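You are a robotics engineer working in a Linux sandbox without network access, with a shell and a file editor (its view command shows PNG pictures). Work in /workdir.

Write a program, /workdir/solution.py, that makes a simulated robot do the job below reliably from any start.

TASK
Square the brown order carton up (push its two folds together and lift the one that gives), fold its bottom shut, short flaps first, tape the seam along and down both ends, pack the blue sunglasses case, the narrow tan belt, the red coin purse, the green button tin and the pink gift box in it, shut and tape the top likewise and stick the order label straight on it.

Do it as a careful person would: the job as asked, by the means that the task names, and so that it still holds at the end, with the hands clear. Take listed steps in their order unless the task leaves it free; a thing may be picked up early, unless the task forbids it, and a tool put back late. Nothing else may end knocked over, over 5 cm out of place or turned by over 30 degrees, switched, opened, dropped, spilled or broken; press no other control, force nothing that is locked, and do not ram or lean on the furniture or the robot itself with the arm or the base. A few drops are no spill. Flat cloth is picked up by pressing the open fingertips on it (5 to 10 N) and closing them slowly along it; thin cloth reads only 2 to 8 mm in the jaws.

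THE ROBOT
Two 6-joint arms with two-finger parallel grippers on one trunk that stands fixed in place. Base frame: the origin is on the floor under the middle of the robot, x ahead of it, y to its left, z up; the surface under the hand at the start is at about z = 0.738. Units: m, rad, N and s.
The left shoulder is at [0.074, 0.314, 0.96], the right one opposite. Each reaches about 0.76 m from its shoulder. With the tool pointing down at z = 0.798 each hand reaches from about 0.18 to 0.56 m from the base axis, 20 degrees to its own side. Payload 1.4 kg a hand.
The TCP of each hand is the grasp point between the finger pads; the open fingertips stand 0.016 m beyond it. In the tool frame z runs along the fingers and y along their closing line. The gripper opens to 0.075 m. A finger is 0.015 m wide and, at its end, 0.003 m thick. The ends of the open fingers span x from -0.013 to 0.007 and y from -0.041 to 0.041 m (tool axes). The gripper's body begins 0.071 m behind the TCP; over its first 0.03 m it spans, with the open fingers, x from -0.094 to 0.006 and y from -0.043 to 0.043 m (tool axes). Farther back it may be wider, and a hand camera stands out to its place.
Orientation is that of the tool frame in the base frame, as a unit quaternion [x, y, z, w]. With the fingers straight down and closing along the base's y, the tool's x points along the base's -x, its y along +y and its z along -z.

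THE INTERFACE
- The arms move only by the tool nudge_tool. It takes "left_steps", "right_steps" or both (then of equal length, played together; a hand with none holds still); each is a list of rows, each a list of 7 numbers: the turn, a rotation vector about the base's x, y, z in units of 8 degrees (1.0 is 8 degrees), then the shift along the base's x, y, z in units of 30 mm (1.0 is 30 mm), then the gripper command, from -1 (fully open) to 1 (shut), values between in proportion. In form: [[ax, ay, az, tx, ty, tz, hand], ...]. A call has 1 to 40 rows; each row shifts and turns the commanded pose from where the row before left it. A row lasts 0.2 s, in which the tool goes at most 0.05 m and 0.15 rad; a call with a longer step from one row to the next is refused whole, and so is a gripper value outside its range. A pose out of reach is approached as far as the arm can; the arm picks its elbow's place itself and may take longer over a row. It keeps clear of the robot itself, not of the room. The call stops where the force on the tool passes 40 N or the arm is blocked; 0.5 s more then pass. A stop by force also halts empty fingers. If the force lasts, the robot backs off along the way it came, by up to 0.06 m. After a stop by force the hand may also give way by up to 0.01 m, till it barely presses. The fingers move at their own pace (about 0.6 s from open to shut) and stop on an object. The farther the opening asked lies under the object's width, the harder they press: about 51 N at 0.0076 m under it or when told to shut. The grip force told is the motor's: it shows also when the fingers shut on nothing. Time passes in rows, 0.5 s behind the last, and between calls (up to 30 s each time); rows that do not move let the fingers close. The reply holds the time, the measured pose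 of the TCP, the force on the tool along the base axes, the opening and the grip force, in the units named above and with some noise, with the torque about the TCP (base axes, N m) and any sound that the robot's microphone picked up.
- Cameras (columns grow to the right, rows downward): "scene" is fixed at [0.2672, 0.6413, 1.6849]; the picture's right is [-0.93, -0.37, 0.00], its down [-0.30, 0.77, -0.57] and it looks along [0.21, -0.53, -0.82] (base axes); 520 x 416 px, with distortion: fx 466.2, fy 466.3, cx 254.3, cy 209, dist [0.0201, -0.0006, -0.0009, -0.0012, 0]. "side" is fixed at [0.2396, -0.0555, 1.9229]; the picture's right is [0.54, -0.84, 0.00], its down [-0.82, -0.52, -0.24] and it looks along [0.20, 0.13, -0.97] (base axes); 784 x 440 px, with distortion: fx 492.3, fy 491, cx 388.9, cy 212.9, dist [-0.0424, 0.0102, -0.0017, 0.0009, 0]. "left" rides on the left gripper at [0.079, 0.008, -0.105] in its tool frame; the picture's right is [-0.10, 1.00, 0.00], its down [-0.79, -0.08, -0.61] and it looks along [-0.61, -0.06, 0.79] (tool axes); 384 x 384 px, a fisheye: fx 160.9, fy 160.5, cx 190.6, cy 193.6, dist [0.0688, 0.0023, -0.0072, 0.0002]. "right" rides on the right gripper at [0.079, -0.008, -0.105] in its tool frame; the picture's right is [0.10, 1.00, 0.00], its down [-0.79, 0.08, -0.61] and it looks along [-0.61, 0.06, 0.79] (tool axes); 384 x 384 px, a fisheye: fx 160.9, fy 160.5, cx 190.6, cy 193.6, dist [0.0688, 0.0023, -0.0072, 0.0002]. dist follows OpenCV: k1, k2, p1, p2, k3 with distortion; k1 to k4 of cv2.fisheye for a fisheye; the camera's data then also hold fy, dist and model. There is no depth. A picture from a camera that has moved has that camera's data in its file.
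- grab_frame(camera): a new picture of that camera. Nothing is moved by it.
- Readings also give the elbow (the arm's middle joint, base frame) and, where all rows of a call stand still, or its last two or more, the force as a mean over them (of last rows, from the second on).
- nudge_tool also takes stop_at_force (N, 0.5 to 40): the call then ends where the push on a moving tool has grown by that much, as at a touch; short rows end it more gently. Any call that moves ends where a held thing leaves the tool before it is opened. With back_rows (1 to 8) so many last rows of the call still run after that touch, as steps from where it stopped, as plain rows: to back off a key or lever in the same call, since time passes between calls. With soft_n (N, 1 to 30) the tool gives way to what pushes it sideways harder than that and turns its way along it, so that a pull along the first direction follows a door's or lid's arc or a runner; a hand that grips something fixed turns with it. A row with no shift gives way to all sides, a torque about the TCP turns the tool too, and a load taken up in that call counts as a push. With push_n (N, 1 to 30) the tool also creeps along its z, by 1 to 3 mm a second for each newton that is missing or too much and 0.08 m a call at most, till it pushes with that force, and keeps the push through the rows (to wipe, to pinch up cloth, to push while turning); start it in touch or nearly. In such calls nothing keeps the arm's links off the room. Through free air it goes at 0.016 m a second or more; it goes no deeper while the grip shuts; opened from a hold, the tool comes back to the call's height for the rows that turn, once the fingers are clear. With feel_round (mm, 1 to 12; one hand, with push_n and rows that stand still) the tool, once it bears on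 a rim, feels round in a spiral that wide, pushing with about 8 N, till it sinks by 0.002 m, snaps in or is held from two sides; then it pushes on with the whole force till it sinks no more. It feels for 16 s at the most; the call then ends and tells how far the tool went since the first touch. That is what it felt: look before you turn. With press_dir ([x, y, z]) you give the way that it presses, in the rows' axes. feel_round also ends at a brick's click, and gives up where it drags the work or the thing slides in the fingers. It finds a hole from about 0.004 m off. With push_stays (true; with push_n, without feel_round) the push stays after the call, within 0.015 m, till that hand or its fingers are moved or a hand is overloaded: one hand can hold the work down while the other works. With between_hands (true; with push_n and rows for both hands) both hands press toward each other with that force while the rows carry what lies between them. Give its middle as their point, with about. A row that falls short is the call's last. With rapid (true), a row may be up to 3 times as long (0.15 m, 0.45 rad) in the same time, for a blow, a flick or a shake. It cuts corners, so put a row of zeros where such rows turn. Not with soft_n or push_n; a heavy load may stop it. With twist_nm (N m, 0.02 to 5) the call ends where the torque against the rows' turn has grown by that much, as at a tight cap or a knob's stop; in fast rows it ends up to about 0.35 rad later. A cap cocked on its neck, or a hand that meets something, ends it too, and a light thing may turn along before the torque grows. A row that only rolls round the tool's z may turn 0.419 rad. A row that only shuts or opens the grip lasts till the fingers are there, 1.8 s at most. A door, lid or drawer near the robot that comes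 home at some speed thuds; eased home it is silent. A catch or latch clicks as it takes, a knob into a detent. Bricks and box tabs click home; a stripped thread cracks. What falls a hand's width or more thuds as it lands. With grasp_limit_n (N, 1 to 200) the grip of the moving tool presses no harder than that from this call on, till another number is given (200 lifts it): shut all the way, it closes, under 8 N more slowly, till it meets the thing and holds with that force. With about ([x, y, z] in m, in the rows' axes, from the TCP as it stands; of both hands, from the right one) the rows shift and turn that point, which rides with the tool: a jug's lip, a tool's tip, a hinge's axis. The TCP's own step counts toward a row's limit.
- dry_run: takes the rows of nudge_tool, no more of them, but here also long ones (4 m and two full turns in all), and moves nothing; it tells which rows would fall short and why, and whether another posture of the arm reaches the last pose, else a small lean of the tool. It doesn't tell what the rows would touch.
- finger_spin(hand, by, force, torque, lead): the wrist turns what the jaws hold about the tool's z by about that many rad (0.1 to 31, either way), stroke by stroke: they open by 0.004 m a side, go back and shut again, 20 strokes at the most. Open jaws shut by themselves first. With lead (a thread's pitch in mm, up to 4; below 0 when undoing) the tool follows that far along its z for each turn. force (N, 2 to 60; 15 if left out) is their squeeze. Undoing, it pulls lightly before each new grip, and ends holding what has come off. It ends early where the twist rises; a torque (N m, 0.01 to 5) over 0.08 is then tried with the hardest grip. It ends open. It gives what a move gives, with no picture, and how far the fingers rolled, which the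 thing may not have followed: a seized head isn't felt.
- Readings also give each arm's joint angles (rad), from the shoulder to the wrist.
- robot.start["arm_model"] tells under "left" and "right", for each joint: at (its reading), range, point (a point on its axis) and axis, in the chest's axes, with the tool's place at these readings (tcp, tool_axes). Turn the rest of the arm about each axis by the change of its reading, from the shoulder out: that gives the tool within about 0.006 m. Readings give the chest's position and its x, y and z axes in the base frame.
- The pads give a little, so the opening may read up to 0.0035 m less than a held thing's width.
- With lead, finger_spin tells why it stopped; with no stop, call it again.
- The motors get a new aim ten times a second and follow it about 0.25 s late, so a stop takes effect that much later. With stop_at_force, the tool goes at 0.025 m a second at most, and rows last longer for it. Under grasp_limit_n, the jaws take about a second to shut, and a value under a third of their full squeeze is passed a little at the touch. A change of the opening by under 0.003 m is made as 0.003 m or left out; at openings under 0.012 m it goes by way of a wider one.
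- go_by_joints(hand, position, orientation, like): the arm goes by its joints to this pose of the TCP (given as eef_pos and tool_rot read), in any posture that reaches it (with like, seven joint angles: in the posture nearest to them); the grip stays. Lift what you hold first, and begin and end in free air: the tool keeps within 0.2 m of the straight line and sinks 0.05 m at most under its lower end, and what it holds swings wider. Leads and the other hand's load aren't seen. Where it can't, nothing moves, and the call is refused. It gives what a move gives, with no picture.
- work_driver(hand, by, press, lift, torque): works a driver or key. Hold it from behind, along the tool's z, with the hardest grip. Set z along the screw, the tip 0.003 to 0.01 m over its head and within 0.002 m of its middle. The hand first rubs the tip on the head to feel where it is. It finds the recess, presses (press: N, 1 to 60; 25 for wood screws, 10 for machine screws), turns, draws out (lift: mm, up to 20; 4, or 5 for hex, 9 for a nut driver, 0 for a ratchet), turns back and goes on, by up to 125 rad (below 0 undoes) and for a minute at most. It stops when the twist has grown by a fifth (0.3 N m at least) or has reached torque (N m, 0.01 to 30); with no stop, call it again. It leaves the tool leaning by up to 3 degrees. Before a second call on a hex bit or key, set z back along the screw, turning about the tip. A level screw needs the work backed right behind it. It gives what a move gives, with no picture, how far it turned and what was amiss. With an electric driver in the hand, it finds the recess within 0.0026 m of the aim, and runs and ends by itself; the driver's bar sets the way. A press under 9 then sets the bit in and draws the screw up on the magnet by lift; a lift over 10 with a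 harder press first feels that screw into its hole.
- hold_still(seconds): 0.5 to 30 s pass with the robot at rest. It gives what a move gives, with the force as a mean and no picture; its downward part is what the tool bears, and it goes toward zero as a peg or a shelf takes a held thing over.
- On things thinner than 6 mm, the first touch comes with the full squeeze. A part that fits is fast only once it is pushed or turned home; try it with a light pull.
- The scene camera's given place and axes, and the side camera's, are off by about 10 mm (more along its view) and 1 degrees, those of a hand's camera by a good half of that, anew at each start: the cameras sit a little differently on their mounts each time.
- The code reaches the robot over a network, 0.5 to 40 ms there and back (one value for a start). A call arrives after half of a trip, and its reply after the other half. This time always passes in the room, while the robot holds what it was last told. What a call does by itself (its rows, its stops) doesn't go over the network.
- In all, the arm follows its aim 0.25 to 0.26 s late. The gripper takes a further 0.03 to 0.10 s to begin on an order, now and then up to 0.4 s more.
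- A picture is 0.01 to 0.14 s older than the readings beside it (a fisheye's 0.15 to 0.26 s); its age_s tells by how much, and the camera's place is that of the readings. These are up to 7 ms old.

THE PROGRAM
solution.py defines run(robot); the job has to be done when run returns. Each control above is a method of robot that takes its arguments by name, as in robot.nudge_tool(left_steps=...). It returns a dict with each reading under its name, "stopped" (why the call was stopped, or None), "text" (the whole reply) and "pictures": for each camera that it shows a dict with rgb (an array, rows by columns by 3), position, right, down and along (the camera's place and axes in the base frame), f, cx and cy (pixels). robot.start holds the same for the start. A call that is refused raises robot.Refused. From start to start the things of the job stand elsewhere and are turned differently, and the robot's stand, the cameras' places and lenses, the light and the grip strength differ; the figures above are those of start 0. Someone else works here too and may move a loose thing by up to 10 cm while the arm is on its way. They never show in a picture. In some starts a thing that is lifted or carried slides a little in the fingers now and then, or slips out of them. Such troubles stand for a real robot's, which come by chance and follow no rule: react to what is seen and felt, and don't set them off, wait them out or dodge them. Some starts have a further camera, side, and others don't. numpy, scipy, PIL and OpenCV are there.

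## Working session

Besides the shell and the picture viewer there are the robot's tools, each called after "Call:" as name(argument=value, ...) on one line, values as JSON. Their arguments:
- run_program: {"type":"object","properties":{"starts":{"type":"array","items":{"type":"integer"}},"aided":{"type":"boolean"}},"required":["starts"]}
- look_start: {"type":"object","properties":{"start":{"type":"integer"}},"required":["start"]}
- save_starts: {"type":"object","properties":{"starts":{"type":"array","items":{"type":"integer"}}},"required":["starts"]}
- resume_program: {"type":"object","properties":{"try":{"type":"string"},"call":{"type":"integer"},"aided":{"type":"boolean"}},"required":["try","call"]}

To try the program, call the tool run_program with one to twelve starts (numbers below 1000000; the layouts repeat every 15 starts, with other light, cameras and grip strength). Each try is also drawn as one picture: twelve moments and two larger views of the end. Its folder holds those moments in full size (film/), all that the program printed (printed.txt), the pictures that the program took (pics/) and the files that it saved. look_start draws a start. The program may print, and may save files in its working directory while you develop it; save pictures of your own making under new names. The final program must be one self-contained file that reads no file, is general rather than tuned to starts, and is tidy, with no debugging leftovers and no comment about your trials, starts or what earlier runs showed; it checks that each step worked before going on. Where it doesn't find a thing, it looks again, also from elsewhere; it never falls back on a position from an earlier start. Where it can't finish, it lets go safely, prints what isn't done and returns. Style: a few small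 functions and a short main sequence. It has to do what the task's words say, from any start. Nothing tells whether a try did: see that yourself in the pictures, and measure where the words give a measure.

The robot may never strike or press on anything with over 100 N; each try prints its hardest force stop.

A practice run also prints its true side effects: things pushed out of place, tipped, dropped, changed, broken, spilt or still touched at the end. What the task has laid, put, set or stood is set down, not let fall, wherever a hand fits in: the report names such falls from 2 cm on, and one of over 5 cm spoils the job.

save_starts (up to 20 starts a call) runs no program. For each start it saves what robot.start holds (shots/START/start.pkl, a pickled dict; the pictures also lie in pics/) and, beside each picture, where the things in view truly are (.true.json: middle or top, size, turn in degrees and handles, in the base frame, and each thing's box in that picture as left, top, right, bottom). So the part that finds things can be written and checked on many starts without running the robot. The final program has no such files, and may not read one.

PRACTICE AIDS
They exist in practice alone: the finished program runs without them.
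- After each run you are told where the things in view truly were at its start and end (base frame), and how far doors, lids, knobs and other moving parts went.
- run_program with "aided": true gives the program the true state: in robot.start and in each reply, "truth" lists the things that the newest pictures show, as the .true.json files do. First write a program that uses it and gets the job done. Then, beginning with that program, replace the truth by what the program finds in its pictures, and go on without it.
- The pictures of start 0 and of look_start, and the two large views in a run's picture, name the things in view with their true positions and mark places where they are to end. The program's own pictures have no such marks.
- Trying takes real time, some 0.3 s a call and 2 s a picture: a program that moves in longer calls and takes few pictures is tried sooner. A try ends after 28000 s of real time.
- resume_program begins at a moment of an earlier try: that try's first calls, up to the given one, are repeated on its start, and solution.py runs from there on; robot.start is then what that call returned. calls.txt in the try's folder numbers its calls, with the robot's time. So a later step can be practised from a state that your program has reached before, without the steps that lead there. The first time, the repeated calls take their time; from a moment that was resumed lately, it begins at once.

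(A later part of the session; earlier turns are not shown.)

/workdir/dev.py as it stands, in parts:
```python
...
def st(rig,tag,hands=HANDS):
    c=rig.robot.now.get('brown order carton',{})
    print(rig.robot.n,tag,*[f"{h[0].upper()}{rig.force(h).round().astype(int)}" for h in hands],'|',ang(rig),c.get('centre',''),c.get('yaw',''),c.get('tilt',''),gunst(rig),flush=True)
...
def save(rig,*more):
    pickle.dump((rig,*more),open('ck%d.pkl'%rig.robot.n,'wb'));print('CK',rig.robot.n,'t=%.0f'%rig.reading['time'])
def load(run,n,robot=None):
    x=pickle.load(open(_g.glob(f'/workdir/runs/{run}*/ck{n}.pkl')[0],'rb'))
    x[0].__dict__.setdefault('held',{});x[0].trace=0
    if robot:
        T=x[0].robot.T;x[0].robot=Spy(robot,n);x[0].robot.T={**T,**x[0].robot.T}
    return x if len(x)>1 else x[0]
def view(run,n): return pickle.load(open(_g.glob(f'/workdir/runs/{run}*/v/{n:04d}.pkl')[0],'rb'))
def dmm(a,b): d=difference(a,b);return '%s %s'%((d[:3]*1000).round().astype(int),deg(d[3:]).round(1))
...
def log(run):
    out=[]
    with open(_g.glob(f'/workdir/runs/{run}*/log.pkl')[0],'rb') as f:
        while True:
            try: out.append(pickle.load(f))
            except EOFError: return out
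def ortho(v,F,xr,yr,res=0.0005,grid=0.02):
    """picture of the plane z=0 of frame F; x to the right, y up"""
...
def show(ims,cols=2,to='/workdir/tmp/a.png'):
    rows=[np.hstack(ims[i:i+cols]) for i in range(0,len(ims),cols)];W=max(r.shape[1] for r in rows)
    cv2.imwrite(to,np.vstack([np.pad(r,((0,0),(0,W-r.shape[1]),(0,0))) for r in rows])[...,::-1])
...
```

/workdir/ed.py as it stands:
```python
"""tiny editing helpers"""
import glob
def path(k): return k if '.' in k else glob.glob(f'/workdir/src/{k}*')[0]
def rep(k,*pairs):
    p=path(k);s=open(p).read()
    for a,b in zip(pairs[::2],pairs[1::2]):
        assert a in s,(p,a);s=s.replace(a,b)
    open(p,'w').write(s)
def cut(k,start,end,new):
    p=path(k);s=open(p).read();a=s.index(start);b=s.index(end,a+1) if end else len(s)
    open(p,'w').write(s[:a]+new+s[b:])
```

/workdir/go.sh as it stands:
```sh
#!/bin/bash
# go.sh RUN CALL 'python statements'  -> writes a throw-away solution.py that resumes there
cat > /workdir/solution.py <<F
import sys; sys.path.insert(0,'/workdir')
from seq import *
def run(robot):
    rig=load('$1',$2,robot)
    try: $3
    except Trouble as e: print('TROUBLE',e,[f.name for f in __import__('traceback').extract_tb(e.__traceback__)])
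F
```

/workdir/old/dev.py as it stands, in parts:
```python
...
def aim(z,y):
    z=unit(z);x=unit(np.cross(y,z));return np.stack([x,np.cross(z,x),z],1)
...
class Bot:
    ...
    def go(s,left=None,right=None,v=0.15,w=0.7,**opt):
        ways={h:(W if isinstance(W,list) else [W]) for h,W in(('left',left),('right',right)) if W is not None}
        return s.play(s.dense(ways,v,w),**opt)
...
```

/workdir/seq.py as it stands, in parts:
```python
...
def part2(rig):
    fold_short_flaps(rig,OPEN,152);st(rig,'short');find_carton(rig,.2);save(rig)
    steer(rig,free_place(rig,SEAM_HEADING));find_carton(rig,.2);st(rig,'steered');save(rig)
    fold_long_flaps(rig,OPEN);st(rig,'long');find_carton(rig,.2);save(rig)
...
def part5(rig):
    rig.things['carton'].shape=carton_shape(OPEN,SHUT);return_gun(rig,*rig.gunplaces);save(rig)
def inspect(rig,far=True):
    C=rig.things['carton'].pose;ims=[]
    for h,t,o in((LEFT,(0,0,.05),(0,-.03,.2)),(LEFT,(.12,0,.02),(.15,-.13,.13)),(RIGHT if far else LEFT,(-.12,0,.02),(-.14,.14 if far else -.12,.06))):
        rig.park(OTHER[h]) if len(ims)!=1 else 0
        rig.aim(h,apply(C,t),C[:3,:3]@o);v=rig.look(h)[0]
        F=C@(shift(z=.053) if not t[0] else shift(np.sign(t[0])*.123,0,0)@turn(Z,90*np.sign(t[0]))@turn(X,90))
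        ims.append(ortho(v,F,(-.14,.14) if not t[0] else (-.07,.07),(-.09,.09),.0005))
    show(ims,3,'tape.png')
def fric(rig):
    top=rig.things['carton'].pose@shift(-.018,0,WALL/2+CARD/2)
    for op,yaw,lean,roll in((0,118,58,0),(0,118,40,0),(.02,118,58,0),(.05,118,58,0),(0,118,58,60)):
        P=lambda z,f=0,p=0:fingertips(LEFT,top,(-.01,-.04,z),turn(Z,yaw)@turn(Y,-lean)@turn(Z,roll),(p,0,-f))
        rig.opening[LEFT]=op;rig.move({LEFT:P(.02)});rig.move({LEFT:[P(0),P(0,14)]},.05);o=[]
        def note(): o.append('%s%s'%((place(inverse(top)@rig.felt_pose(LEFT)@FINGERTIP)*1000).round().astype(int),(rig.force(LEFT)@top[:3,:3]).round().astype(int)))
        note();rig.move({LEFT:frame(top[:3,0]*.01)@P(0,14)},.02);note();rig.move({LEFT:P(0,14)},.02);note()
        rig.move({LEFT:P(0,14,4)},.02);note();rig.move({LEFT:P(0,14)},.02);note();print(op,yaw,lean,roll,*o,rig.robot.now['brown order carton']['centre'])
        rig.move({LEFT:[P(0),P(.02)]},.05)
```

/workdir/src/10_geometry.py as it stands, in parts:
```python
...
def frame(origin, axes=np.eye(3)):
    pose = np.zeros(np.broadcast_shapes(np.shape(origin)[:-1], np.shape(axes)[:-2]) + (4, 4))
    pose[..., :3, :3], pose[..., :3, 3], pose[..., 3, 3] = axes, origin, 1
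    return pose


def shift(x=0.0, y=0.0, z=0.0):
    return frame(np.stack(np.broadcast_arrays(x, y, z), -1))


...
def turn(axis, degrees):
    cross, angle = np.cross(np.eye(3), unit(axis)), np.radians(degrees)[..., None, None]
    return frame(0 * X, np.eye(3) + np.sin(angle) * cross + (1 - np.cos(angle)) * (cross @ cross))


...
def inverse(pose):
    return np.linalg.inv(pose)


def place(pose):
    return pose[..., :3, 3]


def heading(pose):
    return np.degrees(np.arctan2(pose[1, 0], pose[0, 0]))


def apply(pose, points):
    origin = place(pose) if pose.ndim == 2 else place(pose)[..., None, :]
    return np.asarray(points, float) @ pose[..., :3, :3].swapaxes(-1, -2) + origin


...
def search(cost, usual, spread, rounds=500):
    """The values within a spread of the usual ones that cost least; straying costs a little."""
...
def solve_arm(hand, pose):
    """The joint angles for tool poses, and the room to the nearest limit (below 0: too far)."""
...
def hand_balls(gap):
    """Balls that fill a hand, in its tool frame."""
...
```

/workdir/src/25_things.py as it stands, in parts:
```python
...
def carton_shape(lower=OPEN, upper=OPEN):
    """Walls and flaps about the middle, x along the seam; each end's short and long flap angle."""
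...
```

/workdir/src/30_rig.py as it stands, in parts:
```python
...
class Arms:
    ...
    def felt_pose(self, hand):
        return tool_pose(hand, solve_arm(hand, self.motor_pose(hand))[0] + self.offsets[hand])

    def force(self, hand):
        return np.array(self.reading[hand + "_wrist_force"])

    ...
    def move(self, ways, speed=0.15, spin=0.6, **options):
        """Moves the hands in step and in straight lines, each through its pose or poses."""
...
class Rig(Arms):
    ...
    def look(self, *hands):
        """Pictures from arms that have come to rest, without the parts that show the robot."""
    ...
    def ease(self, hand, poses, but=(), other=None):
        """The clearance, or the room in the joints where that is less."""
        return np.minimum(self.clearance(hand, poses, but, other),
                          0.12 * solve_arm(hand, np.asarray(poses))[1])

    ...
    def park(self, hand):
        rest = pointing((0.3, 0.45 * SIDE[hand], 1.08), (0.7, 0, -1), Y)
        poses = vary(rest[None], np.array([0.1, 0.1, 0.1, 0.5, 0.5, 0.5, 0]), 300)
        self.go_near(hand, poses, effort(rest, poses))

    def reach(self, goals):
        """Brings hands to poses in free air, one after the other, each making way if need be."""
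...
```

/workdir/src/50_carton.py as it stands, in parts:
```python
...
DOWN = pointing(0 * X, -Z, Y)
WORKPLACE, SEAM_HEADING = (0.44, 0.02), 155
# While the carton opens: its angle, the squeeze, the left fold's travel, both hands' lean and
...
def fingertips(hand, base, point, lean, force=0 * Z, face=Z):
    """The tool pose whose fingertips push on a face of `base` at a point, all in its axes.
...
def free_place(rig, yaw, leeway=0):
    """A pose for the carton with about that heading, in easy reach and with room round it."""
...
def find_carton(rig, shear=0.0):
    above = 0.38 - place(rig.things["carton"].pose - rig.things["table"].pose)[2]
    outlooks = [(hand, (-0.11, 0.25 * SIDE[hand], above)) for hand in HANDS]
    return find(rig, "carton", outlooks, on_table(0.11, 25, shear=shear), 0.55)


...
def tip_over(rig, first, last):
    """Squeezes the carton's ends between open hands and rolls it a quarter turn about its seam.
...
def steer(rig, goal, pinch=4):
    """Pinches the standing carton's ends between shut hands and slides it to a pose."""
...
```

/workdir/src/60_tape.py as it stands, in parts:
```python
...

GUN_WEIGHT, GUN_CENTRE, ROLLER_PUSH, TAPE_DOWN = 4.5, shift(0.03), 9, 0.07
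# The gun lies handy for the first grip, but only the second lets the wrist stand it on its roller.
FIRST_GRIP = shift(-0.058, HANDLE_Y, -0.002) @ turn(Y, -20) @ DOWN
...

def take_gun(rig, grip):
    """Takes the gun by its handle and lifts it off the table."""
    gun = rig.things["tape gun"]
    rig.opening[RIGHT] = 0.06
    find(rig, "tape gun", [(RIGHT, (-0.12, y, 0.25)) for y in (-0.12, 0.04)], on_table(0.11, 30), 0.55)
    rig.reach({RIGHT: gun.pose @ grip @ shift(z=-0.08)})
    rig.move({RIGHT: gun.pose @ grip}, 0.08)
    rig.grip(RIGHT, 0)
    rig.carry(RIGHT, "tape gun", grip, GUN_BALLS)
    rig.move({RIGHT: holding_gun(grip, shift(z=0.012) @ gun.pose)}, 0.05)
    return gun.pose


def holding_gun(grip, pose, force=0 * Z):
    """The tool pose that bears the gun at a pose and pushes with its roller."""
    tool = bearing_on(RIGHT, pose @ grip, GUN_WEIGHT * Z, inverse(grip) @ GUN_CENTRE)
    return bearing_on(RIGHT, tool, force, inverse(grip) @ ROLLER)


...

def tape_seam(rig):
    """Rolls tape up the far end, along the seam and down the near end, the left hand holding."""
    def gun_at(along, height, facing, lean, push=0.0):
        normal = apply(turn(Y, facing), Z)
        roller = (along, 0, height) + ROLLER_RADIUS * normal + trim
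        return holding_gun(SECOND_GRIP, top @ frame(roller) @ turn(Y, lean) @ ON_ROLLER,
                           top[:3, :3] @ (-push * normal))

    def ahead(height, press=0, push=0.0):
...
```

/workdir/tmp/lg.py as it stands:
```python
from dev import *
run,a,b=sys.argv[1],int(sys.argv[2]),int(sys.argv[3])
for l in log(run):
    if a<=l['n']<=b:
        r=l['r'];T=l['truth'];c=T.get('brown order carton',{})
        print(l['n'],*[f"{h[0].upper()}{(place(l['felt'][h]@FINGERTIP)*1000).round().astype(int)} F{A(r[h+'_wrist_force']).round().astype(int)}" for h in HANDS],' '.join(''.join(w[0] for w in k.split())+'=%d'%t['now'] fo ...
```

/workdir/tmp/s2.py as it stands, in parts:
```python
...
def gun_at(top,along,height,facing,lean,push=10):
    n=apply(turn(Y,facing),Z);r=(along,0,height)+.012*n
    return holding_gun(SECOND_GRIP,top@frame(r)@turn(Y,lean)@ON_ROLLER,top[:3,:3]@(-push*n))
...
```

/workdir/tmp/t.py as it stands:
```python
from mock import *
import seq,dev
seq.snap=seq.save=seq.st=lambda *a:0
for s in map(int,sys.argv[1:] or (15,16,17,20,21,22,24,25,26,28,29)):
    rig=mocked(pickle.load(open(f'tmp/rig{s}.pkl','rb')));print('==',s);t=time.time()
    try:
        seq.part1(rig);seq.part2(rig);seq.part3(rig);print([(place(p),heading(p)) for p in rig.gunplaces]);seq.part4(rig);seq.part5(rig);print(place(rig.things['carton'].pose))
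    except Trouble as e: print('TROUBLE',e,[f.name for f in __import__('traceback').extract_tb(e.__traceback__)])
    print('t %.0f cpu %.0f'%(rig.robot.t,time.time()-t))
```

```bash
cd /workdir && ./py - <<'E'
from ed import *
rep('60','GUN_WEIGHT, GUN_CENTRE, ROLLER_PUSH, TAPE_DOWN = 4.5, shift(0.03), 9, 0.07\n','GUN_WEIGHT, GUN_CENTRE = 4.5, shift(0.03)\n',
'''

def take_gun(''','''TOP, END, LEG = shift(z=(WALL + CARD) / 2), LENGTH / 2 + CARD, 0.07
# The roller's stations: its place along the seam, its height, the way the card faces there,
# the gun's lean and its push. It is eased round the corners, or the soft wrist would jump.
BEFORE, AFTER = (-END - 0.03, -0.02, -90, 5, 0), (END + 0.06, 0.04, 90, 25, 0)
FAR_END = [(-END - 0.02, -LEG, -90, 5, 0), (-END, -LEG, -90, 5, 2), (-END, -LEG, -90, 5, 11),
           (-END, -0.015, -90, 5, 11), (-END, -0.008, -90, 5, 2), (-END, 0.003, 0, 5, 0),
           (0.015 - END, 0, 0, 5, 2), (0.025 - END, 0, 0, 5, 9), (-0.05, 0, 0, 8, 9)]
MIDDLE = [(0.005, 0, 0, 25, 9), (0.06, 0, 0, 40, 9)]
NEAR_END = [(END - 0.02, 0, 0, 40, 9), (END - 0.005, 0, 0, 40, 2), (END, 0.005, 90, 40, 0),
            (END, -0.012, 90, 40, 2), (END, -0.02, 90, 41, 11), (END, -LEG, 90, 43, 11),
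            (END, -LEG, 90, 43, 0)]


def take_gun(''')
cut('60','def tape_seam',None,'''def gun_at(top, along, height, facing, lean, push):
    normal = apply(turn(Y, facing), Z)
    gun = top @ frame((along, 0, height) + ROLLER_RADIUS * normal) @ turn(Y, lean) @ ON_ROLLER
    return holding_gun(SECOND_GRIP, gun, -push * top[:3, :3] @ normal)


def taping_place(rig):
    """A free pose for the carton, turned no farther than lets the gun reach its far end."""
    for yaw in range(SEAM_HEADING, 144, -2):
        pose = free_place(rig, yaw)
        if solve_arm(RIGHT, gun_at(pose @ TOP, *BEFORE))[1] > 0.1:
            break
    return pose


def tape_seam(rig):
    """Rolls tape up the far end, along the seam and down the near end, the left hand holding."""
    def holding(height, press=0, push=0.0):
        x, y, yaw, sway, lean = hold
        return fingertips(LEFT, top, (x, y, height), turn(Z, yaw) @ turn(X, sway) @ turn(Y, -lean),
                          (push, 0, -press))

    def crowding(*values):
        hold[:] = values
        return max(0, ROOMY - rig.ease(LEFT, holding(0.003), ["carton"], late).min())

    def roll(stations, held):
        """Takes the roller through the stations and keeps it on its track."""
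        for along, height, facing, lean, push in stations:
            ways = {RIGHT: gun_at(top @ frame(trim), along, height, facing, lean, push)}
            if held:
                ways[LEFT] = holding(0, 14, 0.5 * push * facing / 90)
            rig.move(ways, 0.04, 0.25)
            felt = place(inverse(top) @ rig.felt_pose(RIGHT) @ inverse(SECOND_GRIP) @ ROLLER)
            trim[:] = np.clip(trim + 0.6 * (along * X - felt), -0.015, 0.015) * (not facing, 1, 0)

    top, trim, hold = rig.things["carton"].pose @ TOP, np.zeros(3), [0.06, 0, 180, 0, 40]
    late = np.array([gun_at(top, *station[:4], 0) for station in (MIDDLE[-1], *NEAR_END, AFTER)])
    rig.opening[LEFT] = WIDE
    rig.reach({LEFT: holding(0.075), RIGHT: gun_at(top, *BEFORE)})
    rig.move({LEFT: [holding(0, 6), holding(0, 14)]}, 0.04)
    roll(FAR_END, True)
    rig.move({LEFT: [holding(0), holding(0) @ shift(z=-0.06)]}, 0.06)
    rig.opening[LEFT] = 0
    rig.park(LEFT)
    roll(MIDDLE, False)
    hold[:] = search(crowding, (-0.03, -0.04, 150, -30, 30), (0.06, 0.02, 60, 20, 12))
    rig.go(LEFT, holding(0.035))
    rig.move({LEFT: [holding(0), holding(0, 14)]}, 0.05)
    roll([*NEAR_END, AFTER], True)
    rig.move({LEFT: [holding(0), holding(0.04)]}, 0.06)


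''')
rep('50','(0.44, 0.02), 155','(0.44, 0.02), 158')
rep('seq.py','free_place(rig,SEAM_HEADING)','taping_place(rig)','def inspect(','''def part6(rig):
    c=rig.things['carton'];find_carton(rig);steer(rig,rig.stood);find_carton(rig);st(rig,'back');inspect(rig);save(rig)
def part7(rig):
    c=rig.things['carton'];tip_over(rig,90,0);find_carton(rig);st(rig,'lying');save(rig)
    tip_over(rig,90,0);c.pose=c.pose@turn(X,180);c.shape=carton_shape(SHUT,OPEN);find_carton(rig);st(rig,'upright');save(rig)
def inspect(''',"(LEFT,(.12,0,.02),(.15,-.13,.13)),(RIGHT if far else LEFT,(-.12,0,.02),(-.14,.14 if far else -.12,.06))","(LEFT,(.12,0,.02),(.17,-.13*(heading(C)>120),.13)),(RIGHT,(-.12,0,.02),(-.17,.04,.13))",
"    C=rig.things['carton'].pose;ims=[]","    if not isinstance(rig.robot,Spy): return\n    C=rig.things['carton'].pose;ims=[]")
rep('tmp/t.py',"print([(place(p),heading(p)) for p in rig.gunplaces]);","print(heading(rig.things['carton'].pose));","seq.part5(rig);","seq.part5(rig);seq.part6(rig);seq.part7(rig);")
E
./py tmp/t.py 17 21 26 28| grep -v array; ./go.sh 059_start17 162 'rig.trace=2;part4(rig);rig.trace=0;part5(rig);part6(rig);part7(rig)'
```

```text
== 17
157.99999999993716
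[ 0.472 -0.006  0.789]
t 371 cpu 20
== 21
157.99999999993716
[0.418 0.057 0.798]
t 391 cpu 22
== 26
157.99999999993716
[0.447 0.064 0.791]
t 379 cpu 22
== 28
155.99999999993207
[0.443 0.038 0.801]
t 381 cpu 21
```

Call:
resume_program(try="059_start17", call=162, aided=true)

```text
start 17: the program ran to its end; ended at 463 s after 76 calls; force stops 0; side effects: none; picture: runs/063_start17/film.png
truly, at the start (base frame, m): brown order carton middle [0.393, 0.117, 0.738], turned -79.0 degrees; blue sunglasses case middle [0.454, 0.428, 0.757], turned 132.0 degrees; brown order carton inside top [0.349, 0.109, 0.824], turned -79.0 degrees; narrow tan belt middle [0.422, 0.337, 0.754], turned 129.0 degrees; red coin purse middle [0.495, 0.513, 0.752], turned 134.0 degrees; green button tin middle [0.359, 0.415, 0.751], turned 149.0 degrees; pink gift box middle [0.555, 0.439, 0.755], turned 123.0 degrees; order label middle [0.429, -0.47, 0.811], turned -97.0 degrees; brown order carton back bottom flap middle [0.332, -0.067, 0.747], turned to 0.0 degrees (shut 90.0, open 0.0); brown order carton front bottom flap middle [0.301, 0.099, 0.738], turned to 0.0 degrees (shut 90.0, open 0.0); brown order carton left bottom flap middle [0.298, 0.135, 0.744], turned to 0.0 degrees (shut 90.0, open 0.0); brown order carton back wall middle [0.425, -0.05, 0.747], turned to 178.0 degrees (shut 90.0, open 0.0); brown order carton left wall middle [0.387, 0.151, 0.744], turned to 2.0 degrees (shut 90.0, open 0.0); brown order carton back top flap middle [0.517, -0.033, 0.747], turned to 0.0 degrees (shut 90.0, open 0.0); brown order carton front top flap middle [0.486, 0.134, 0.738], turned to 0.0 degrees (shut 90.0, open 0.0); brown order carton left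 top flap middle [0.475, 0.168, 0.744], turned to 0.0 degrees (shut 90.0, open 0.0)
truly, at the end (base frame, m): brown order carton middle [0.371, 0.015, 0.872], turned -80.0 degrees; blue sunglasses case middle [0.454, 0.428, 0.757], turned 132.0 degrees; brown order carton inside top [0.456, 0.029, 0.917], turned -80.0 degrees; narrow tan belt middle [0.422, 0.337, 0.754], turned 129.0 degrees; red coin purse middle [0.495, 0.513, 0.752], turned 134.0 degrees; green button tin middle [0.359, 0.415, 0.751], turned 149.0 degrees; pink gift box middle [0.555, 0.439, 0.755], turned 123.0 degrees; order label middle [0.429, -0.47, 0.811], turned -97.0 degrees; brown order carton left wall middle [0.437, 0.146, 0.872], turned to 87.8 degrees (shut 90.0, open 0.0); brown order carton left top flap middle [0.437, 0.146, 0.782], turned to -0.0 degrees (shut 90.0, open 0.0); brown order carton left bottom flap middle [0.442, 0.103, 0.917], turned to 92.4 degrees (shut 90.0, open 0.0); brown order carton right bottom flap middle [0.471, -0.052, 0.918], turned to 91.9 degrees (shut 90.0, open 0.0); brown order carton right wall middle [0.477, -0.094, 0.872], turned to 87.8 degrees (shut 90.0, open 0.0); brown order carton front bottom flap middle [0.413, 0.022, 0.923], turned to 90.3 degrees (shut 90.0, open 0.0); brown order carton back bottom flap middle [0.5, 0.03, 0.923], turned to 90.3 degrees (shut 90.0, open 0.0); brown order carton back wall middle [0.543, 0.037, 0.872], turned to 92.2 degrees (shut 90.0, open 0.0)
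truly, parts that move: brown order carton back bottom flap turns from 90 (shut) to 0 (open) degrees: 0 at the start, 0 to 90.3 on the way, 90.3 at the end; brown order carton front bottom flap turns from 90 (shut) to 0 (open) degrees: 0 at the start, 0 to 90.3 on the way, 90.3 at the end; brown order carton left bottom flap turns from 90 (shut) to 0 (open) degrees: 0 at the start, 0 to 92.5 on the way, 92.4 at the end; brown order carton back wall turns from 90 (shut) to 0 (open) degrees: 178 at the start, 92.2 to 178 on the way, 92.2 at the end; brown order carton left wall turns from 90 (shut) to 0 (open) degrees: 2 at the start, 2 to 87.8 on the way, 87.8 at the end; brown order carton back top flap turns from 90 (shut) to 0 (open) degrees: 0 at the start, 0 to 1 on the way, 0.6 at the end; brown order carton front top flap turns from 90 (shut) to 0 (open) degrees: 0 at the start, 0 to 1 on the way, 0.9 at the end; brown order carton left top flap turns from 90 (shut) to 0 (open) degrees: 0 at the start, 0 to 0 on the way, -0 at the end
[1 0 4] |  [0.409, -0.048, 0.872] -21.0 90 roller [62  4 12] lam 40 tilt 0 inhand [3 3 0] [-90 -18   1] Ltip [-27 -45  40]
180 tape_seam L[ 0  1 14] R[0 1 5] |  [0.409, -0.048, 0.872] -21.0 90 roller [63  4 12] lam 40 tilt 0 inhand [3 3 0] [-90 -18   1] Ltip [-25 -47  -2]
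  # 181 ['heard: rip']
181 roll L[ 0  1 14] R[ 1 -2  3] |  [0.409, -0.048, 0.872] -21.0 90 roller [101   4  13] lam 41 tilt 1 inhand [4 2 0] [-89 -18   0] Ltip [-25 -47  -2]
  # 182 ['heard: rip']
182 roll L[-1  1 14] R[ 0 -2 -3] |  [0.409, -0.048, 0.872] -21.0 90 roller [121  -3  16] lam 41 tilt 0 inhand [ 5 -1  0] [-88 -22   0] Ltip [-25 -47  -2]
183 roll L[-2  2 14] R[ 0 -1 -4] |  [0.409, -0.048, 0.872] -21.0 90 roller [139  -1   8] lam 40 tilt 0 inhand [ 5 -3 -1] [-88 -22  -1] Ltip [-25 -47  -2]
184 roll L[ 1  1 16] R[-2  0 -3] |  [0.409, -0.048, 0.872] -21.0 90 roller [133   0  -8] lam 40 tilt 0 inhand [ 3 -5 -1] [-90 -25  -1] Ltip [-25 -45  -2]
  # 185 ['heard: rip']
185 roll L[ 4 -1 12] R[-9  1 -4] |  [0.412, -0.05, 0.872] -20.0 90 roller [124   3 -12] lam 42 tilt 0 inhand [ 1 -7 -3] [-92 -24  -1] Ltip [-24 -44  -1]
  # 186 ['heard: rip']
186 roll L[ 2 -1 13] R[-7  4 -1] |  [0.412, -0.05, 0.872] -20.0 90 roller [125  -1 -64] lam 44 tilt -0 inhand [ 2 -6 -3] [-92 -23  -2] Ltip [-24 -44  -1]
187 roll L[ 1  0 13] R[ 0  2 -4] |  [0.412, -0.051, 0.872] -20.0 90 roller [133  -3 -67] lam 43 tilt -0 inhand [ 6 -4 -2] [-88 -21  -2] Ltip [-26 -45  -1]
  # 188 ['heard: snap']
188 roll L[ 1 -1 14] R[-1  2 -5] |  [0.412, -0.051, 0.872] -20.0 90 roller [193  -1  42] lam 25 tilt -0 inhand [ 7 -7  1] [-87 -25   0] Ltip [-26 -45  -1]
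189 tape_seam L[-2  0 -1] R[ 1  0 -5] |  [0.412, -0.051, 0.872] -20.0 90 roller [194  -1  42] lam 25 tilt -0 inhand [ 8 -7  1] [-86 -24   0] Ltip [-28 -44  44]
189 taped L[-2  0 -1] R[ 1  0 -5] |  [0.412, -0.051, 0.872] -20.0 90 roller [194  -1  42] lam 25 tilt -0 inhand [ 8 -7  1] [-86 -24   0] Ltip [-28 -44  44]
CK 190 t=368
  see 201 tape gun 0.83  [ 0.47  -0.261] -55  moved 5 
CK 209 t=402
  see 215 carton 0.83  [0.438 0.024] 160  moved 3 err [0 4 0] [0.  0.  2.5]
  see 226 carton 0.80  [0.449 0.016] 99  moved 16 err [ 0 -1  0] [ 0.  -0.   1.8]
226 back L[ 0 -2 -1] R[-1  1  0] | bbf=90 fbf=90 lbf=92 lw=87 rbf=91 [0.371, 0.015, 0.872] -80.0 90 
CK 237 t=456
  WHY goal right room -0.00 [-0.   1.3  1.   1.5  0.3  0.9] ['tape gun #11 0'] all 0 | from right room 0.39  [] all 60
TROUBLE the right hand finds no free way ['run', 'part7', 'tip_over', 'reach', '_go2', 'go']
```

View /workdir/runs/063_start17/tape.png

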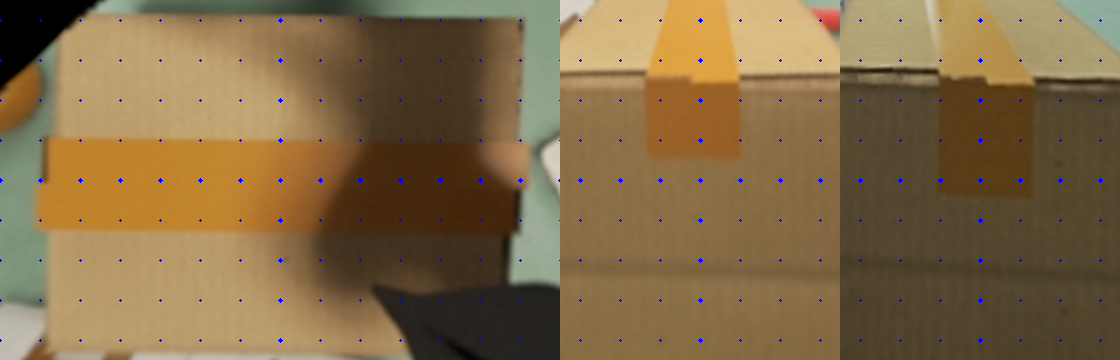

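```bash
cd /workdir && head -18 runs/063_start17/printed.txt | sed 's/inhand.*Ltip/Ltip/'; ./py tmp/lg.py 063 216 221
```

```text
163 _go2 L[0 2 0] R[ 0  0 -5] | bbf=52 fbf=52 [0.409, -0.048, 0.872] -21.0 90 roller [-244  358 -148] lam 90 tilt 57 Ltip [61  1 80]
164 _go2 L[-1  1  1] R[-5 -1 -6] | bbf=52 fbf=52 [0.409, -0.048, 0.872] -21.0 90 roller [-167    2  -17] lam 5 tilt 0 Ltip [61  0 80]
165 tape_seam L[-2  0 16] R[-2 -1 -5] |  [0.409, -0.048, 0.872] -21.0 90 roller [-168    1  -15] lam 5 tilt 0 Ltip [64  0  0]
166 roll L[-1  0 16] R[ 4  2 -3] |  [0.409, -0.048, 0.872] -21.0 90 roller [-152    2  -70] lam 5 tilt 1 Ltip [64  0  0]
167 roll L[-3  2 16] R[ 6  0 -4] |  [0.409, -0.048, 0.872] -21.0 90 roller [-136   -1  -68] lam 5 tilt 0 Ltip [63  0  0]
168 roll L[-3  4 14] R[11 -3 -3] |  [0.409, -0.048, 0.872] -21.0 90 roller [-126   -2  -67] lam 4 tilt -0 Ltip [62  0  2]
  # 169 ['heard: rip']
169 roll L[-4  2 15] R[ 8 -4 -6] |  [0.409, -0.048, 0.872] -21.0 90 roller [-126   -1  -15] lam 3 tilt 0 Ltip [62  0  2]
170 roll L[-3  2 14] R[ 5  0 -3] |  [0.409, -0.048, 0.872] -21.0 90 roller [-135    0   -4] lam 5 tilt 0 Ltip [63  0  1]
171 roll L[-2  1 16] R[-1  0 -4] |  [0.409, -0.048, 0.872] -21.0 90 roller [-126    0   16] lam 6 tilt -0 Ltip [64  1  0]
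  # 172 ['heard: rip']
172 roll L[-2  1 17] R[ 2 -1  0] |  [0.409, -0.048, 0.872] -21.0 90 roller [-109   -1   16] lam 6 tilt -0 Ltip [63  1  0]
173 roll L[-2  1 16] R[ 0 -1  3] |  [0.409, -0.048, 0.872] -21.0 90 roller [-103    1   12] lam 6 tilt 0 Ltip [63  1  0]
  # 174 ['heard: rip, rip']
174 roll L[-2  2 15] R[1 0 5] |  [0.409, -0.048, 0.872] -21.0 90 roller [-53  -1  13] lam 9 tilt 0 Ltip [63  1  0]
175 tape_seam L[ 0  1 -2] R[1 0 5] |  [0.409, -0.048, 0.872] -21.0 90 roller [-53  -1  13] lam 9 tilt 0 Ltip [99  0 50]
176 _go2 L[0 0 2] R[ 2 -1  6] |  [0.409, -0.048, 0.872] -21.0 90 roller [-52  -1  13] lam 9 tilt 0 Ltip [ 264 -330  116]
  # 177 ['heard: rip, rip']
216 L[269  26 896] F[ 2 -1  0] R[ 388 -100 1072] F[0 1 1] bbf=90 fbf=90 lbf=92 lw=87 rbf=92 [0.412, -0.051, 0.872] -20.0 90
217 L[269  25 896] F[ 1 -2  1] R[572 -84 897] F[2 0 0] bbf=90 fbf=90 lbf=92 lw=87 rbf=92 [0.412, -0.051, 0.872] -20.0 90
218 L[305  13 899] F[-4  3  1] R[542 -71 898] F[ 7 -2  1] bbf=90 fbf=90 lbf=92 lw=87 rbf=92 [0.413, -0.051, 0.872] -20.0 90
219 L[372 135 901] F[2 3 1] R[ 383 -110  902] F[-2  0  0] bbf=90 fbf=90 lbf=92 lw=87 rbf=91 [0.371, 0.015, 0.872] -80.0 90
220 L[372 170 896] F[-1  0  0] R[ 388 -144  898] F[-1  1  0] bbf=90 fbf=90 lbf=92 lw=87 rbf=91 [0.371, 0.015, 0.872] -80.0 90
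221 L[398 203 991] F[-2 -1  0] R[ 388 -144  898] F[-2 -1  0] bbf=90 fbf=90 lbf=92 lw=87 rbf=91 [0.371, 0.015, 0.872] -80.0 90
```

```bash
cd /workdir && ./py - <<'E'
from dev import *
ims=[]
for n in (141,144,155,158):
    v=view('059',n);G=view('059',155).things['tape gun'].pose if 0 else load('059',162).gunplaces[n>150]
    ims.append(ortho(v,G@shift(z=.027),(-.02,.18),(-.08,.08),.0004))
show(ims,2)
E
```

```text
(no output)
```

View /workdir/tmp/a.png

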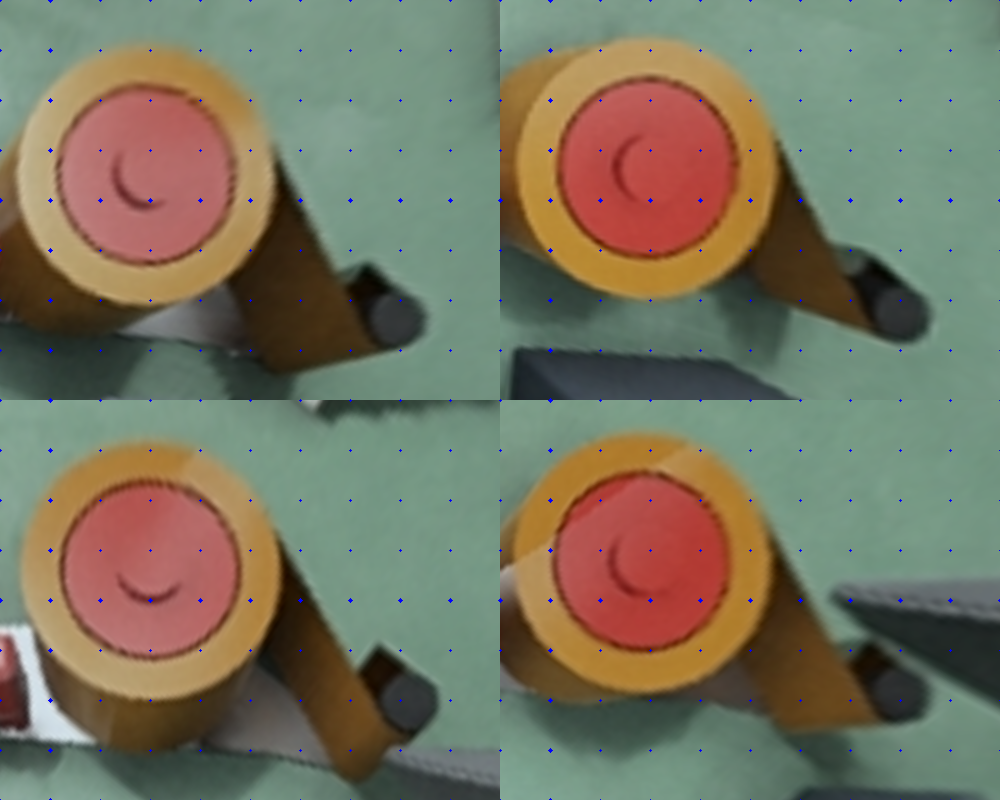

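```bash
cd /workdir && cat >> seq.py <<'E'
def near(robot,ST):
    rig=load('063',190,robot);l=[l for l in log('063') if l['n']==184][0];rig.sent,rig.pose=l['sent'],l['pose'];rig.reading=robot.start;rig.robot.n=184;rig.trace=2
    top=rig.things['carton'].pose@TOP;L0=rig.pose[LEFT];L1=[l for l in log('063') if l['n']==185][0]['pose'][LEFT]
    for s in ST: rig.move({RIGHT:gun_at(top,*s),LEFT:L1 if s[4]>5 else L0},.04,.25)
    rig.trace=0;rig.move({LEFT:shift(z=.05)@L0});rig.park(LEFT);rig.go(RIGHT,shift(0,-.2,.1)@gun_at(top,0,0,0,20,0))
    C=rig.things['carton'].pose;rig.aim(LEFT,apply(C,(.12,0,.02)),C[:3,:3]@(.15,-.13,.1));v=rig.look(LEFT)[0]
    im=ortho(v,C@shift(.123,0,0)@turn(Z,90)@turn(X,90),(-.07,.07),(-.06,.07),.001,0).astype(float);r=im[...,2]/im[...,0]
    p=r[:,60:80].mean(1)/np.hstack([r[:,20:35],r[:,105:120]]).mean(1);print('leg to z=',70-np.nonzero(p<.75)[0].max());show([im.astype(np.uint8)],1,'tape.png')
E
cat > solution.py <<'E'
import sys; sys.path.insert(0,'/workdir')
from seq import *
def run(robot): near(robot,[(END,-.02,90,48,11),(END,-.045,90,48,11),(END,-.07,90,48,11),(END,-.07,90,48,0),AFTER])
E
```

```text
(no output)
```

Call:
resume_program(try="063_start17", call=184, aided=true)

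```text
start 17: the program ran to its end; ended at 380 s after 11 calls; force stops 0; side effects: ord gun is still touched; picture: runs/064_start17/film.png
truly, at the start (base frame, m): brown order carton middle [0.393, 0.117, 0.738], turned -79.0 degrees; blue sunglasses case middle [0.454, 0.428, 0.757], turned 132.0 degrees; brown order carton inside top [0.349, 0.109, 0.824], turned -79.0 degrees; narrow tan belt middle [0.422, 0.337, 0.754], turned 129.0 degrees; red coin purse middle [0.495, 0.513, 0.752], turned 134.0 degrees; green button tin middle [0.359, 0.415, 0.751], turned 149.0 degrees; pink gift box middle [0.555, 0.439, 0.755], turned 123.0 degrees; order label middle [0.429, -0.47, 0.811], turned -97.0 degrees; brown order carton back bottom flap middle [0.332, -0.067, 0.747], turned to 0.0 degrees (shut 90.0, open 0.0); brown order carton front bottom flap middle [0.301, 0.099, 0.738], turned to 0.0 degrees (shut 90.0, open 0.0); brown order carton left bottom flap middle [0.298, 0.135, 0.744], turned to 0.0 degrees (shut 90.0, open 0.0); brown order carton back wall middle [0.425, -0.05, 0.747], turned to 178.0 degrees (shut 90.0, open 0.0); brown order carton left wall middle [0.387, 0.151, 0.744], turned to 2.0 degrees (shut 90.0, open 0.0); brown order carton back top flap middle [0.517, -0.033, 0.747], turned to 0.0 degrees (shut 90.0, open 0.0); brown order carton front top flap middle [0.486, 0.134, 0.738], turned to 0.0 degrees (shut 90.0, open 0.0); brown order carton left top flap middle [0.475, 0.168, 0.744], turned to 0.0 degrees (shut 90.0, open 0.0)
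truly, at the end (base frame, m): brown order carton middle [0.432, -0.057, 0.872], turned -16.0 degrees; blue sunglasses case middle [0.454, 0.428, 0.757], turned 132.0 degrees; brown order carton inside top [0.457, 0.026, 0.917], turned -16.0 degrees; narrow tan belt middle [0.422, 0.337, 0.754], turned 129.0 degrees; red coin purse middle [0.495, 0.513, 0.752], turned 134.0 degrees; green button tin middle [0.359, 0.415, 0.751], turned 149.0 degrees; pink gift box middle [0.555, 0.439, 0.755], turned 123.0 degrees; order label middle [0.429, -0.47, 0.811], turned -97.0 degrees; red tape gun middle [0.441, -0.159, 1.191], turned -17.0 degrees; brown order carton left bottom flap middle [0.384, 0.046, 0.917], turned to 92.5 degrees (shut 90.0, open 0.0); brown order carton left wall middle [0.343, 0.06, 0.872], turned to 87.8 degrees (shut 90.0, open 0.0); brown order carton back bottom flap middle [0.475, 0.066, 0.923], turned to 90.3 degrees (shut 90.0, open 0.0); brown order carton front bottom flap middle [0.444, -0.016, 0.923], turned to 90.3 degrees (shut 90.0, open 0.0); brown order carton back wall middle [0.488, 0.107, 0.872], turned to 92.2 degrees (shut 90.0, open 0.0); brown order carton left top flap middle [0.343, 0.06, 0.782], turned to -0.0 degrees (shut 90.0, open 0.0); brown order carton right bottom flap middle [0.536, 0.004, 0.918], turned to 92.0 degrees (shut 90.0, open 0.0)
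truly, parts that move: brown order carton back bottom flap turns from 90 (shut) to 0 (open) degrees: 0 at the start, 0 to 90.3 on the way, 90.3 at the end; brown order carton front bottom flap turns from 90 (shut) to 0 (open) degrees: 0 at the start, 0 to 90.3 on the way, 90.3 at the end; brown order carton left bottom flap turns from 90 (shut) to 0 (open) degrees: 0 at the start, 0 to 92.5 on the way, 92.5 at the end; brown order carton back wall turns from 90 (shut) to 0 (open) degrees: 178 at the start, 92.2 to 178 on the way, 92.2 at the end; brown order carton left wall turns from 90 (shut) to 0 (open) degrees: 2 at the start, 2 to 87.8 on the way, 87.8 at the end; brown order carton back top flap turns from 90 (shut) to 0 (open) degrees: 0 at the start, 0 to 0.3 on the way, 0.1 at the end; brown order carton front top flap turns from 90 (shut) to 0 (open) degrees: 0 at the start, 0 to 0.2 on the way, 0.2 at the end; brown order carton left top flap turns from 90 (shut) to 0 (open) degrees: 0 at the start, 0 to 0 on the way, -0 at the end
  # 185 ['heard: rip']
185 near L[ 2 -1 12] R[-7  1 -2] |  [0.431, -0.06, 0.872] -16.0 90 roller [113  13 -11] lam 52 tilt 2 inhand [ 1 -5 -2] [-93 -23  -1] Ltip [-18 -43  -2]
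  # 186 ['heard: rip']
186 near L[ 1 -2 10] R[-7  3 -1] |  [0.431, -0.06, 0.872] -16.0 90 roller [113  10 -34] lam 52 tilt 1 inhand [ 1 -5 -3] [-93 -22  -1] Ltip [-19 -43  -2]
187 near L[ 1 -1 12] R[-7  3 -2] |  [0.431, -0.06, 0.872] -16.0 90 roller [114   9 -58] lam 52 tilt 1 inhand [ 1 -5 -3] [-92 -23  -2] Ltip [-19 -43  -2]
188 near L[-3  0 12] R[ 0  0 -4] |  [0.431, -0.06, 0.872] -16.0 90 roller [133   1 -67] lam 48 tilt 0 inhand [ 6 -2 -3] [-87 -21  -2] Ltip [-20 -43  -2]
  # 189 ['heard: snap']
189 near L[-1  1 13] R[ 0  0 -5] |  [0.431, -0.06, 0.872] -16.0 90 roller [193  -1  42] lam 25 tilt -0 inhand [ 7 -6  0] [-86 -25   1] Ltip [-20 -43  -2]
leg to z= 24
```

```bash
cd /workdir && ./py - <<'E'
from ed import *
cut('seq.py','def fric(',None,'''def fric(rig):
    top=shift(.42,.24,place(rig.things['table'].pose)[2])@turn(Z,180)
    for op,sway,lean in((0,0,0),(0,0,40),(0,-15,30),(0,-30,30),(0,-45,30),(0,-45,0),(0,-30,42),(.03,-30,30)):
        P=lambda z,f=0,p=0:fingertips(LEFT,top,(0,0,z),turn(Z,170)@turn(X,sway)@turn(Y,-lean),(p,0,-f))
        rig.opening[LEFT]=op;rig.move({LEFT:P(.03)});rig.move({LEFT:[P(0),P(0,10)]},.05);o=[]
        def note(): o.append('%s%s'%((place(inverse(top)@rig.felt_pose(LEFT)@FINGERTIP)*1000).round().astype(int),(rig.force(LEFT)@top[:3,:3]).round().astype(int)))
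        note();rig.move({LEFT:frame(top[:3,0]*.015)@P(0,10)},.02);note();rig.move({LEFT:[P(.005),P(0,10)]},.04);note()
        rig.move({LEFT:P(0,10,7)},.02);note();print(op,sway,lean,*o)
        rig.move({LEFT:[P(0),P(.03)]},.05)
''')
E
./go.sh 058_start17 132 'rig.go(LEFT,shift(.42,.24,.9)@DOWN);fric(rig)'
```

```text
(no output)
```

Call:
resume_program(try="058_start17", call=132, aided=true)

```text
start 17: the program ran to its end; ended at 348 s after 49 calls; force stops 0; side effects: none; picture: runs/065_start17/film.png
truly, at the start (base frame, m): brown order carton middle [0.393, 0.117, 0.738], turned -79.0 degrees; blue sunglasses case middle [0.454, 0.428, 0.757], turned 132.0 degrees; brown order carton inside top [0.349, 0.109, 0.824], turned -79.0 degrees; narrow tan belt middle [0.422, 0.337, 0.754], turned 129.0 degrees; red coin purse middle [0.495, 0.513, 0.752], turned 134.0 degrees; green button tin middle [0.359, 0.415, 0.751], turned 149.0 degrees; pink gift box middle [0.555, 0.439, 0.755], turned 123.0 degrees; order label middle [0.429, -0.47, 0.811], turned -97.0 degrees; brown order carton back bottom flap middle [0.332, -0.067, 0.747], turned to 0.0 degrees (shut 90.0, open 0.0); brown order carton front bottom flap middle [0.301, 0.099, 0.738], turned to 0.0 degrees (shut 90.0, open 0.0); brown order carton left bottom flap middle [0.298, 0.135, 0.744], turned to 0.0 degrees (shut 90.0, open 0.0); brown order carton back wall middle [0.425, -0.05, 0.747], turned to 178.0 degrees (shut 90.0, open 0.0); brown order carton left wall middle [0.387, 0.151, 0.744], turned to 2.0 degrees (shut 90.0, open 0.0); brown order carton back top flap middle [0.517, -0.033, 0.747], turned to 0.0 degrees (shut 90.0, open 0.0); brown order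 carton front top flap middle [0.486, 0.134, 0.738], turned to 0.0 degrees (shut 90.0, open 0.0); brown order carton left top flap middle [0.475, 0.168, 0.744], turned to 0.0 degrees (shut 90.0, open 0.0)
truly, at the end (base frame, m): brown order carton middle [0.409, -0.048, 0.872], turned -21.0 degrees; blue sunglasses case middle [0.444, 0.431, 0.757], turned 130.0 degrees; brown order carton inside top [0.44, 0.033, 0.917], turned -21.0 degrees; narrow tan belt middle [0.406, 0.342, 0.754], turned 128.0 degrees; red coin purse middle [0.489, 0.514, 0.752], turned 132.0 degrees; green button tin middle [0.348, 0.422, 0.751], turned 147.0 degrees; pink gift box middle [0.546, 0.438, 0.755], turned 121.0 degrees; order label middle [0.429, -0.47, 0.811], turned -97.0 degrees; brown order carton back top flap middle [0.478, 0.112, 0.778], turned to 0.3 degrees (shut 90.0, open 0.0); brown order carton front bottom flap middle [0.421, -0.016, 0.949], turned to 52.7 degrees (shut 90.0, open 0.0); brown order carton back wall middle [0.478, 0.112, 0.872], turned to 92.3 degrees (shut 90.0, open 0.0); cream picking tray middle [0.446, 0.433, 0.742], turned 127.0 degrees; brown order carton left top flap middle [0.33, 0.076, 0.782], turned to -0.0 degrees (shut 90.0, open 0.0); brown order carton left wall middle [0.33, 0.076, 0.872], turned to 87.7 degrees (shut 90.0, open 0.0); brown order carton left bottom flap middle [0.369, 0.059, 0.917], turned to 92.5 degrees (shut 90.0, open 0.0); brown order carton back bottom flap middle [0.465, 0.08, 0.949], turned to 52.6 degrees (shut 90.0, open 0.0)
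truly, parts that move: brown order carton back bottom flap turns from 90 (shut) to 0 (open) degrees: 0 at the start, 0 to 52.6 on the way, 52.6 at the end; brown order carton front bottom flap turns from 90 (shut) to 0 (open) degrees: 0 at the start, 0 to 52.7 on the way, 52.7 at the end; brown order carton left bottom flap turns from 90 (shut) to 0 (open) degrees: 0 at the start, 0 to 92.5 on the way, 92.5 at the end; brown order carton back wall turns from 90 (shut) to 0 (open) degrees: 178 at the start, 92.3 to 178 on the way, 92.3 at the end; brown order carton left wall turns from 90 (shut) to 0 (open) degrees: 2 at the start, 2 to 87.7 on the way, 87.7 at the end; brown order carton back top flap turns from 90 (shut) to 0 (open) degrees: 0 at the start, 0 to 0.3 on the way, 0.3 at the end; brown order carton front top flap turns from 90 (shut) to 0 (open) degrees: 0 at the start, 0 to 0 on the way, 0 at the end; brown order carton left top flap turns from 90 (shut) to 0 (open) degrees: 0 at the start, 0 to 0 on the way, -0 at the end
0 0 0 [-1  0 -3][-2  1 10] [ 1  1 -3][-5  0 12] [ 0  0 -3][-3 -1 11] [ 4  0 -3][-5  0 10]
0 0 40 [ 8 -1  1][ 2  0 12] [18 -1  2][-4  0  3] [12 -1 -1][16 -2 32] [16 -1 -3][ 5 -1 25]
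0 -15 30 [ 6 -2  0][ 0 -1 10] [12 -4  1][-4  1  3] [11 -3  0][ 5 -2 12] [16 -2 -2][-2 -2 15]
0 -30 30 [ 5 -4  0][0 1 9] [ 9 -5  0][-3  1  2] [ 5 -3  0][1 1 7] [10 -1 -2][-6 -2  9]
0 -45 30 [ 2 -2  3][ 0  0 12] [ 8 -4  3][-3  1  8] [ 2 -3  3][ 2 -2 17] [ 6 -2  2][-4 -2 20]
0 -45 0 [-2 -4 -2][-4  1 11] [ 6 -4 -2][-6 -1 14] [-3 -5 -3][-2 -2 10] [ 0 -4 -2][-7 -5 11]
0 -30 42 [ 6 -3  1][ 4 -2 12] [13 -6  2][-5  0  3] [ 8 -3  1][ 3 -3 13] [11 -1 -1][ 2 -7 17]
0.03 -30 30 [-3  1  9][ 1 -1 18] [ 2 -1  9][-4  0 10] [0 0 7][ 3 -2 19] [6 1 5][-1 -3 20]
```

```bash
cd /workdir && ./py - <<'E'
from dev import *
rig=load('063',190);top=rig.things['carton'].pose@TOP
for run,ns in(('063',(184,185,186)),('064',(185,186))):
  for l in log(run):
    if l['n'] in ns:
        F=inverse(top)@l['felt'][LEFT];B=hand_balls(0);h=apply(F,B[:,:3])[:,2]-B[:,3];print(l['n'],F[2,:3],(h[:32]*1000).round().astype(int),dmm(l['felt'][LEFT],l['pose'][LEFT]),l['r']['left_wrist_torque'])
E
```

```text
184 [-0.378 -0.624 -0.684] [ -6   0   6  12  18  24  -1   8  17  26  35  45  -4   5  13  22  30  39   1  13  25  36  48  59 103  90  76  63  74  61  48  34] [  0  17 -21] [ 7.  -0.2  0.1] [-0.08, 0.04, -0.01]
185 [-0.373 -0.631 -0.68 ] [ -6   0   6  12  18  24  -1   8  17  26  35  44  -4   5  13  22  31  39   1  13  25  36  48  59 103  89  76  62  74  61  47  34] [-13  19 -21] [7.9 3.2 0. ] [-0.2, -0.03, 0.03]
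186 [-0.371 -0.632 -0.68 ] [ -6   0   6  12  18  24  -1   8  17  26  35  44  -4   5  13  22  31  39   1  13  25  36  48  59 102  89  75  62  74  61  47  34] [-13  19 -21] [7.9 3.  0. ] [-0.17, -0.04, -0.01]
185 [-0.347 -0.643 -0.682] [ -6   0   6  12  18  24  -1   7  16  25  34  42  -4   5  13  22  31  39   1  12  24  35  47  58 101  87  73  60  75  61  47  33] [ -8  19 -21] [ 7.7  1.5 -0.2] [-0.15, 0.02, 0.03]
186 [-0.344 -0.644 -0.683] [ -6   0   6  12  18  24  -1   7  16  25  34  42  -4   5  14  22  31  39   1  12  24  35  46  58 101  87  73  60  75  61  47  33] [ -8  18 -21] [ 7.6  1.3 -0.1] [-0.17, 0.01, 0.05]
```

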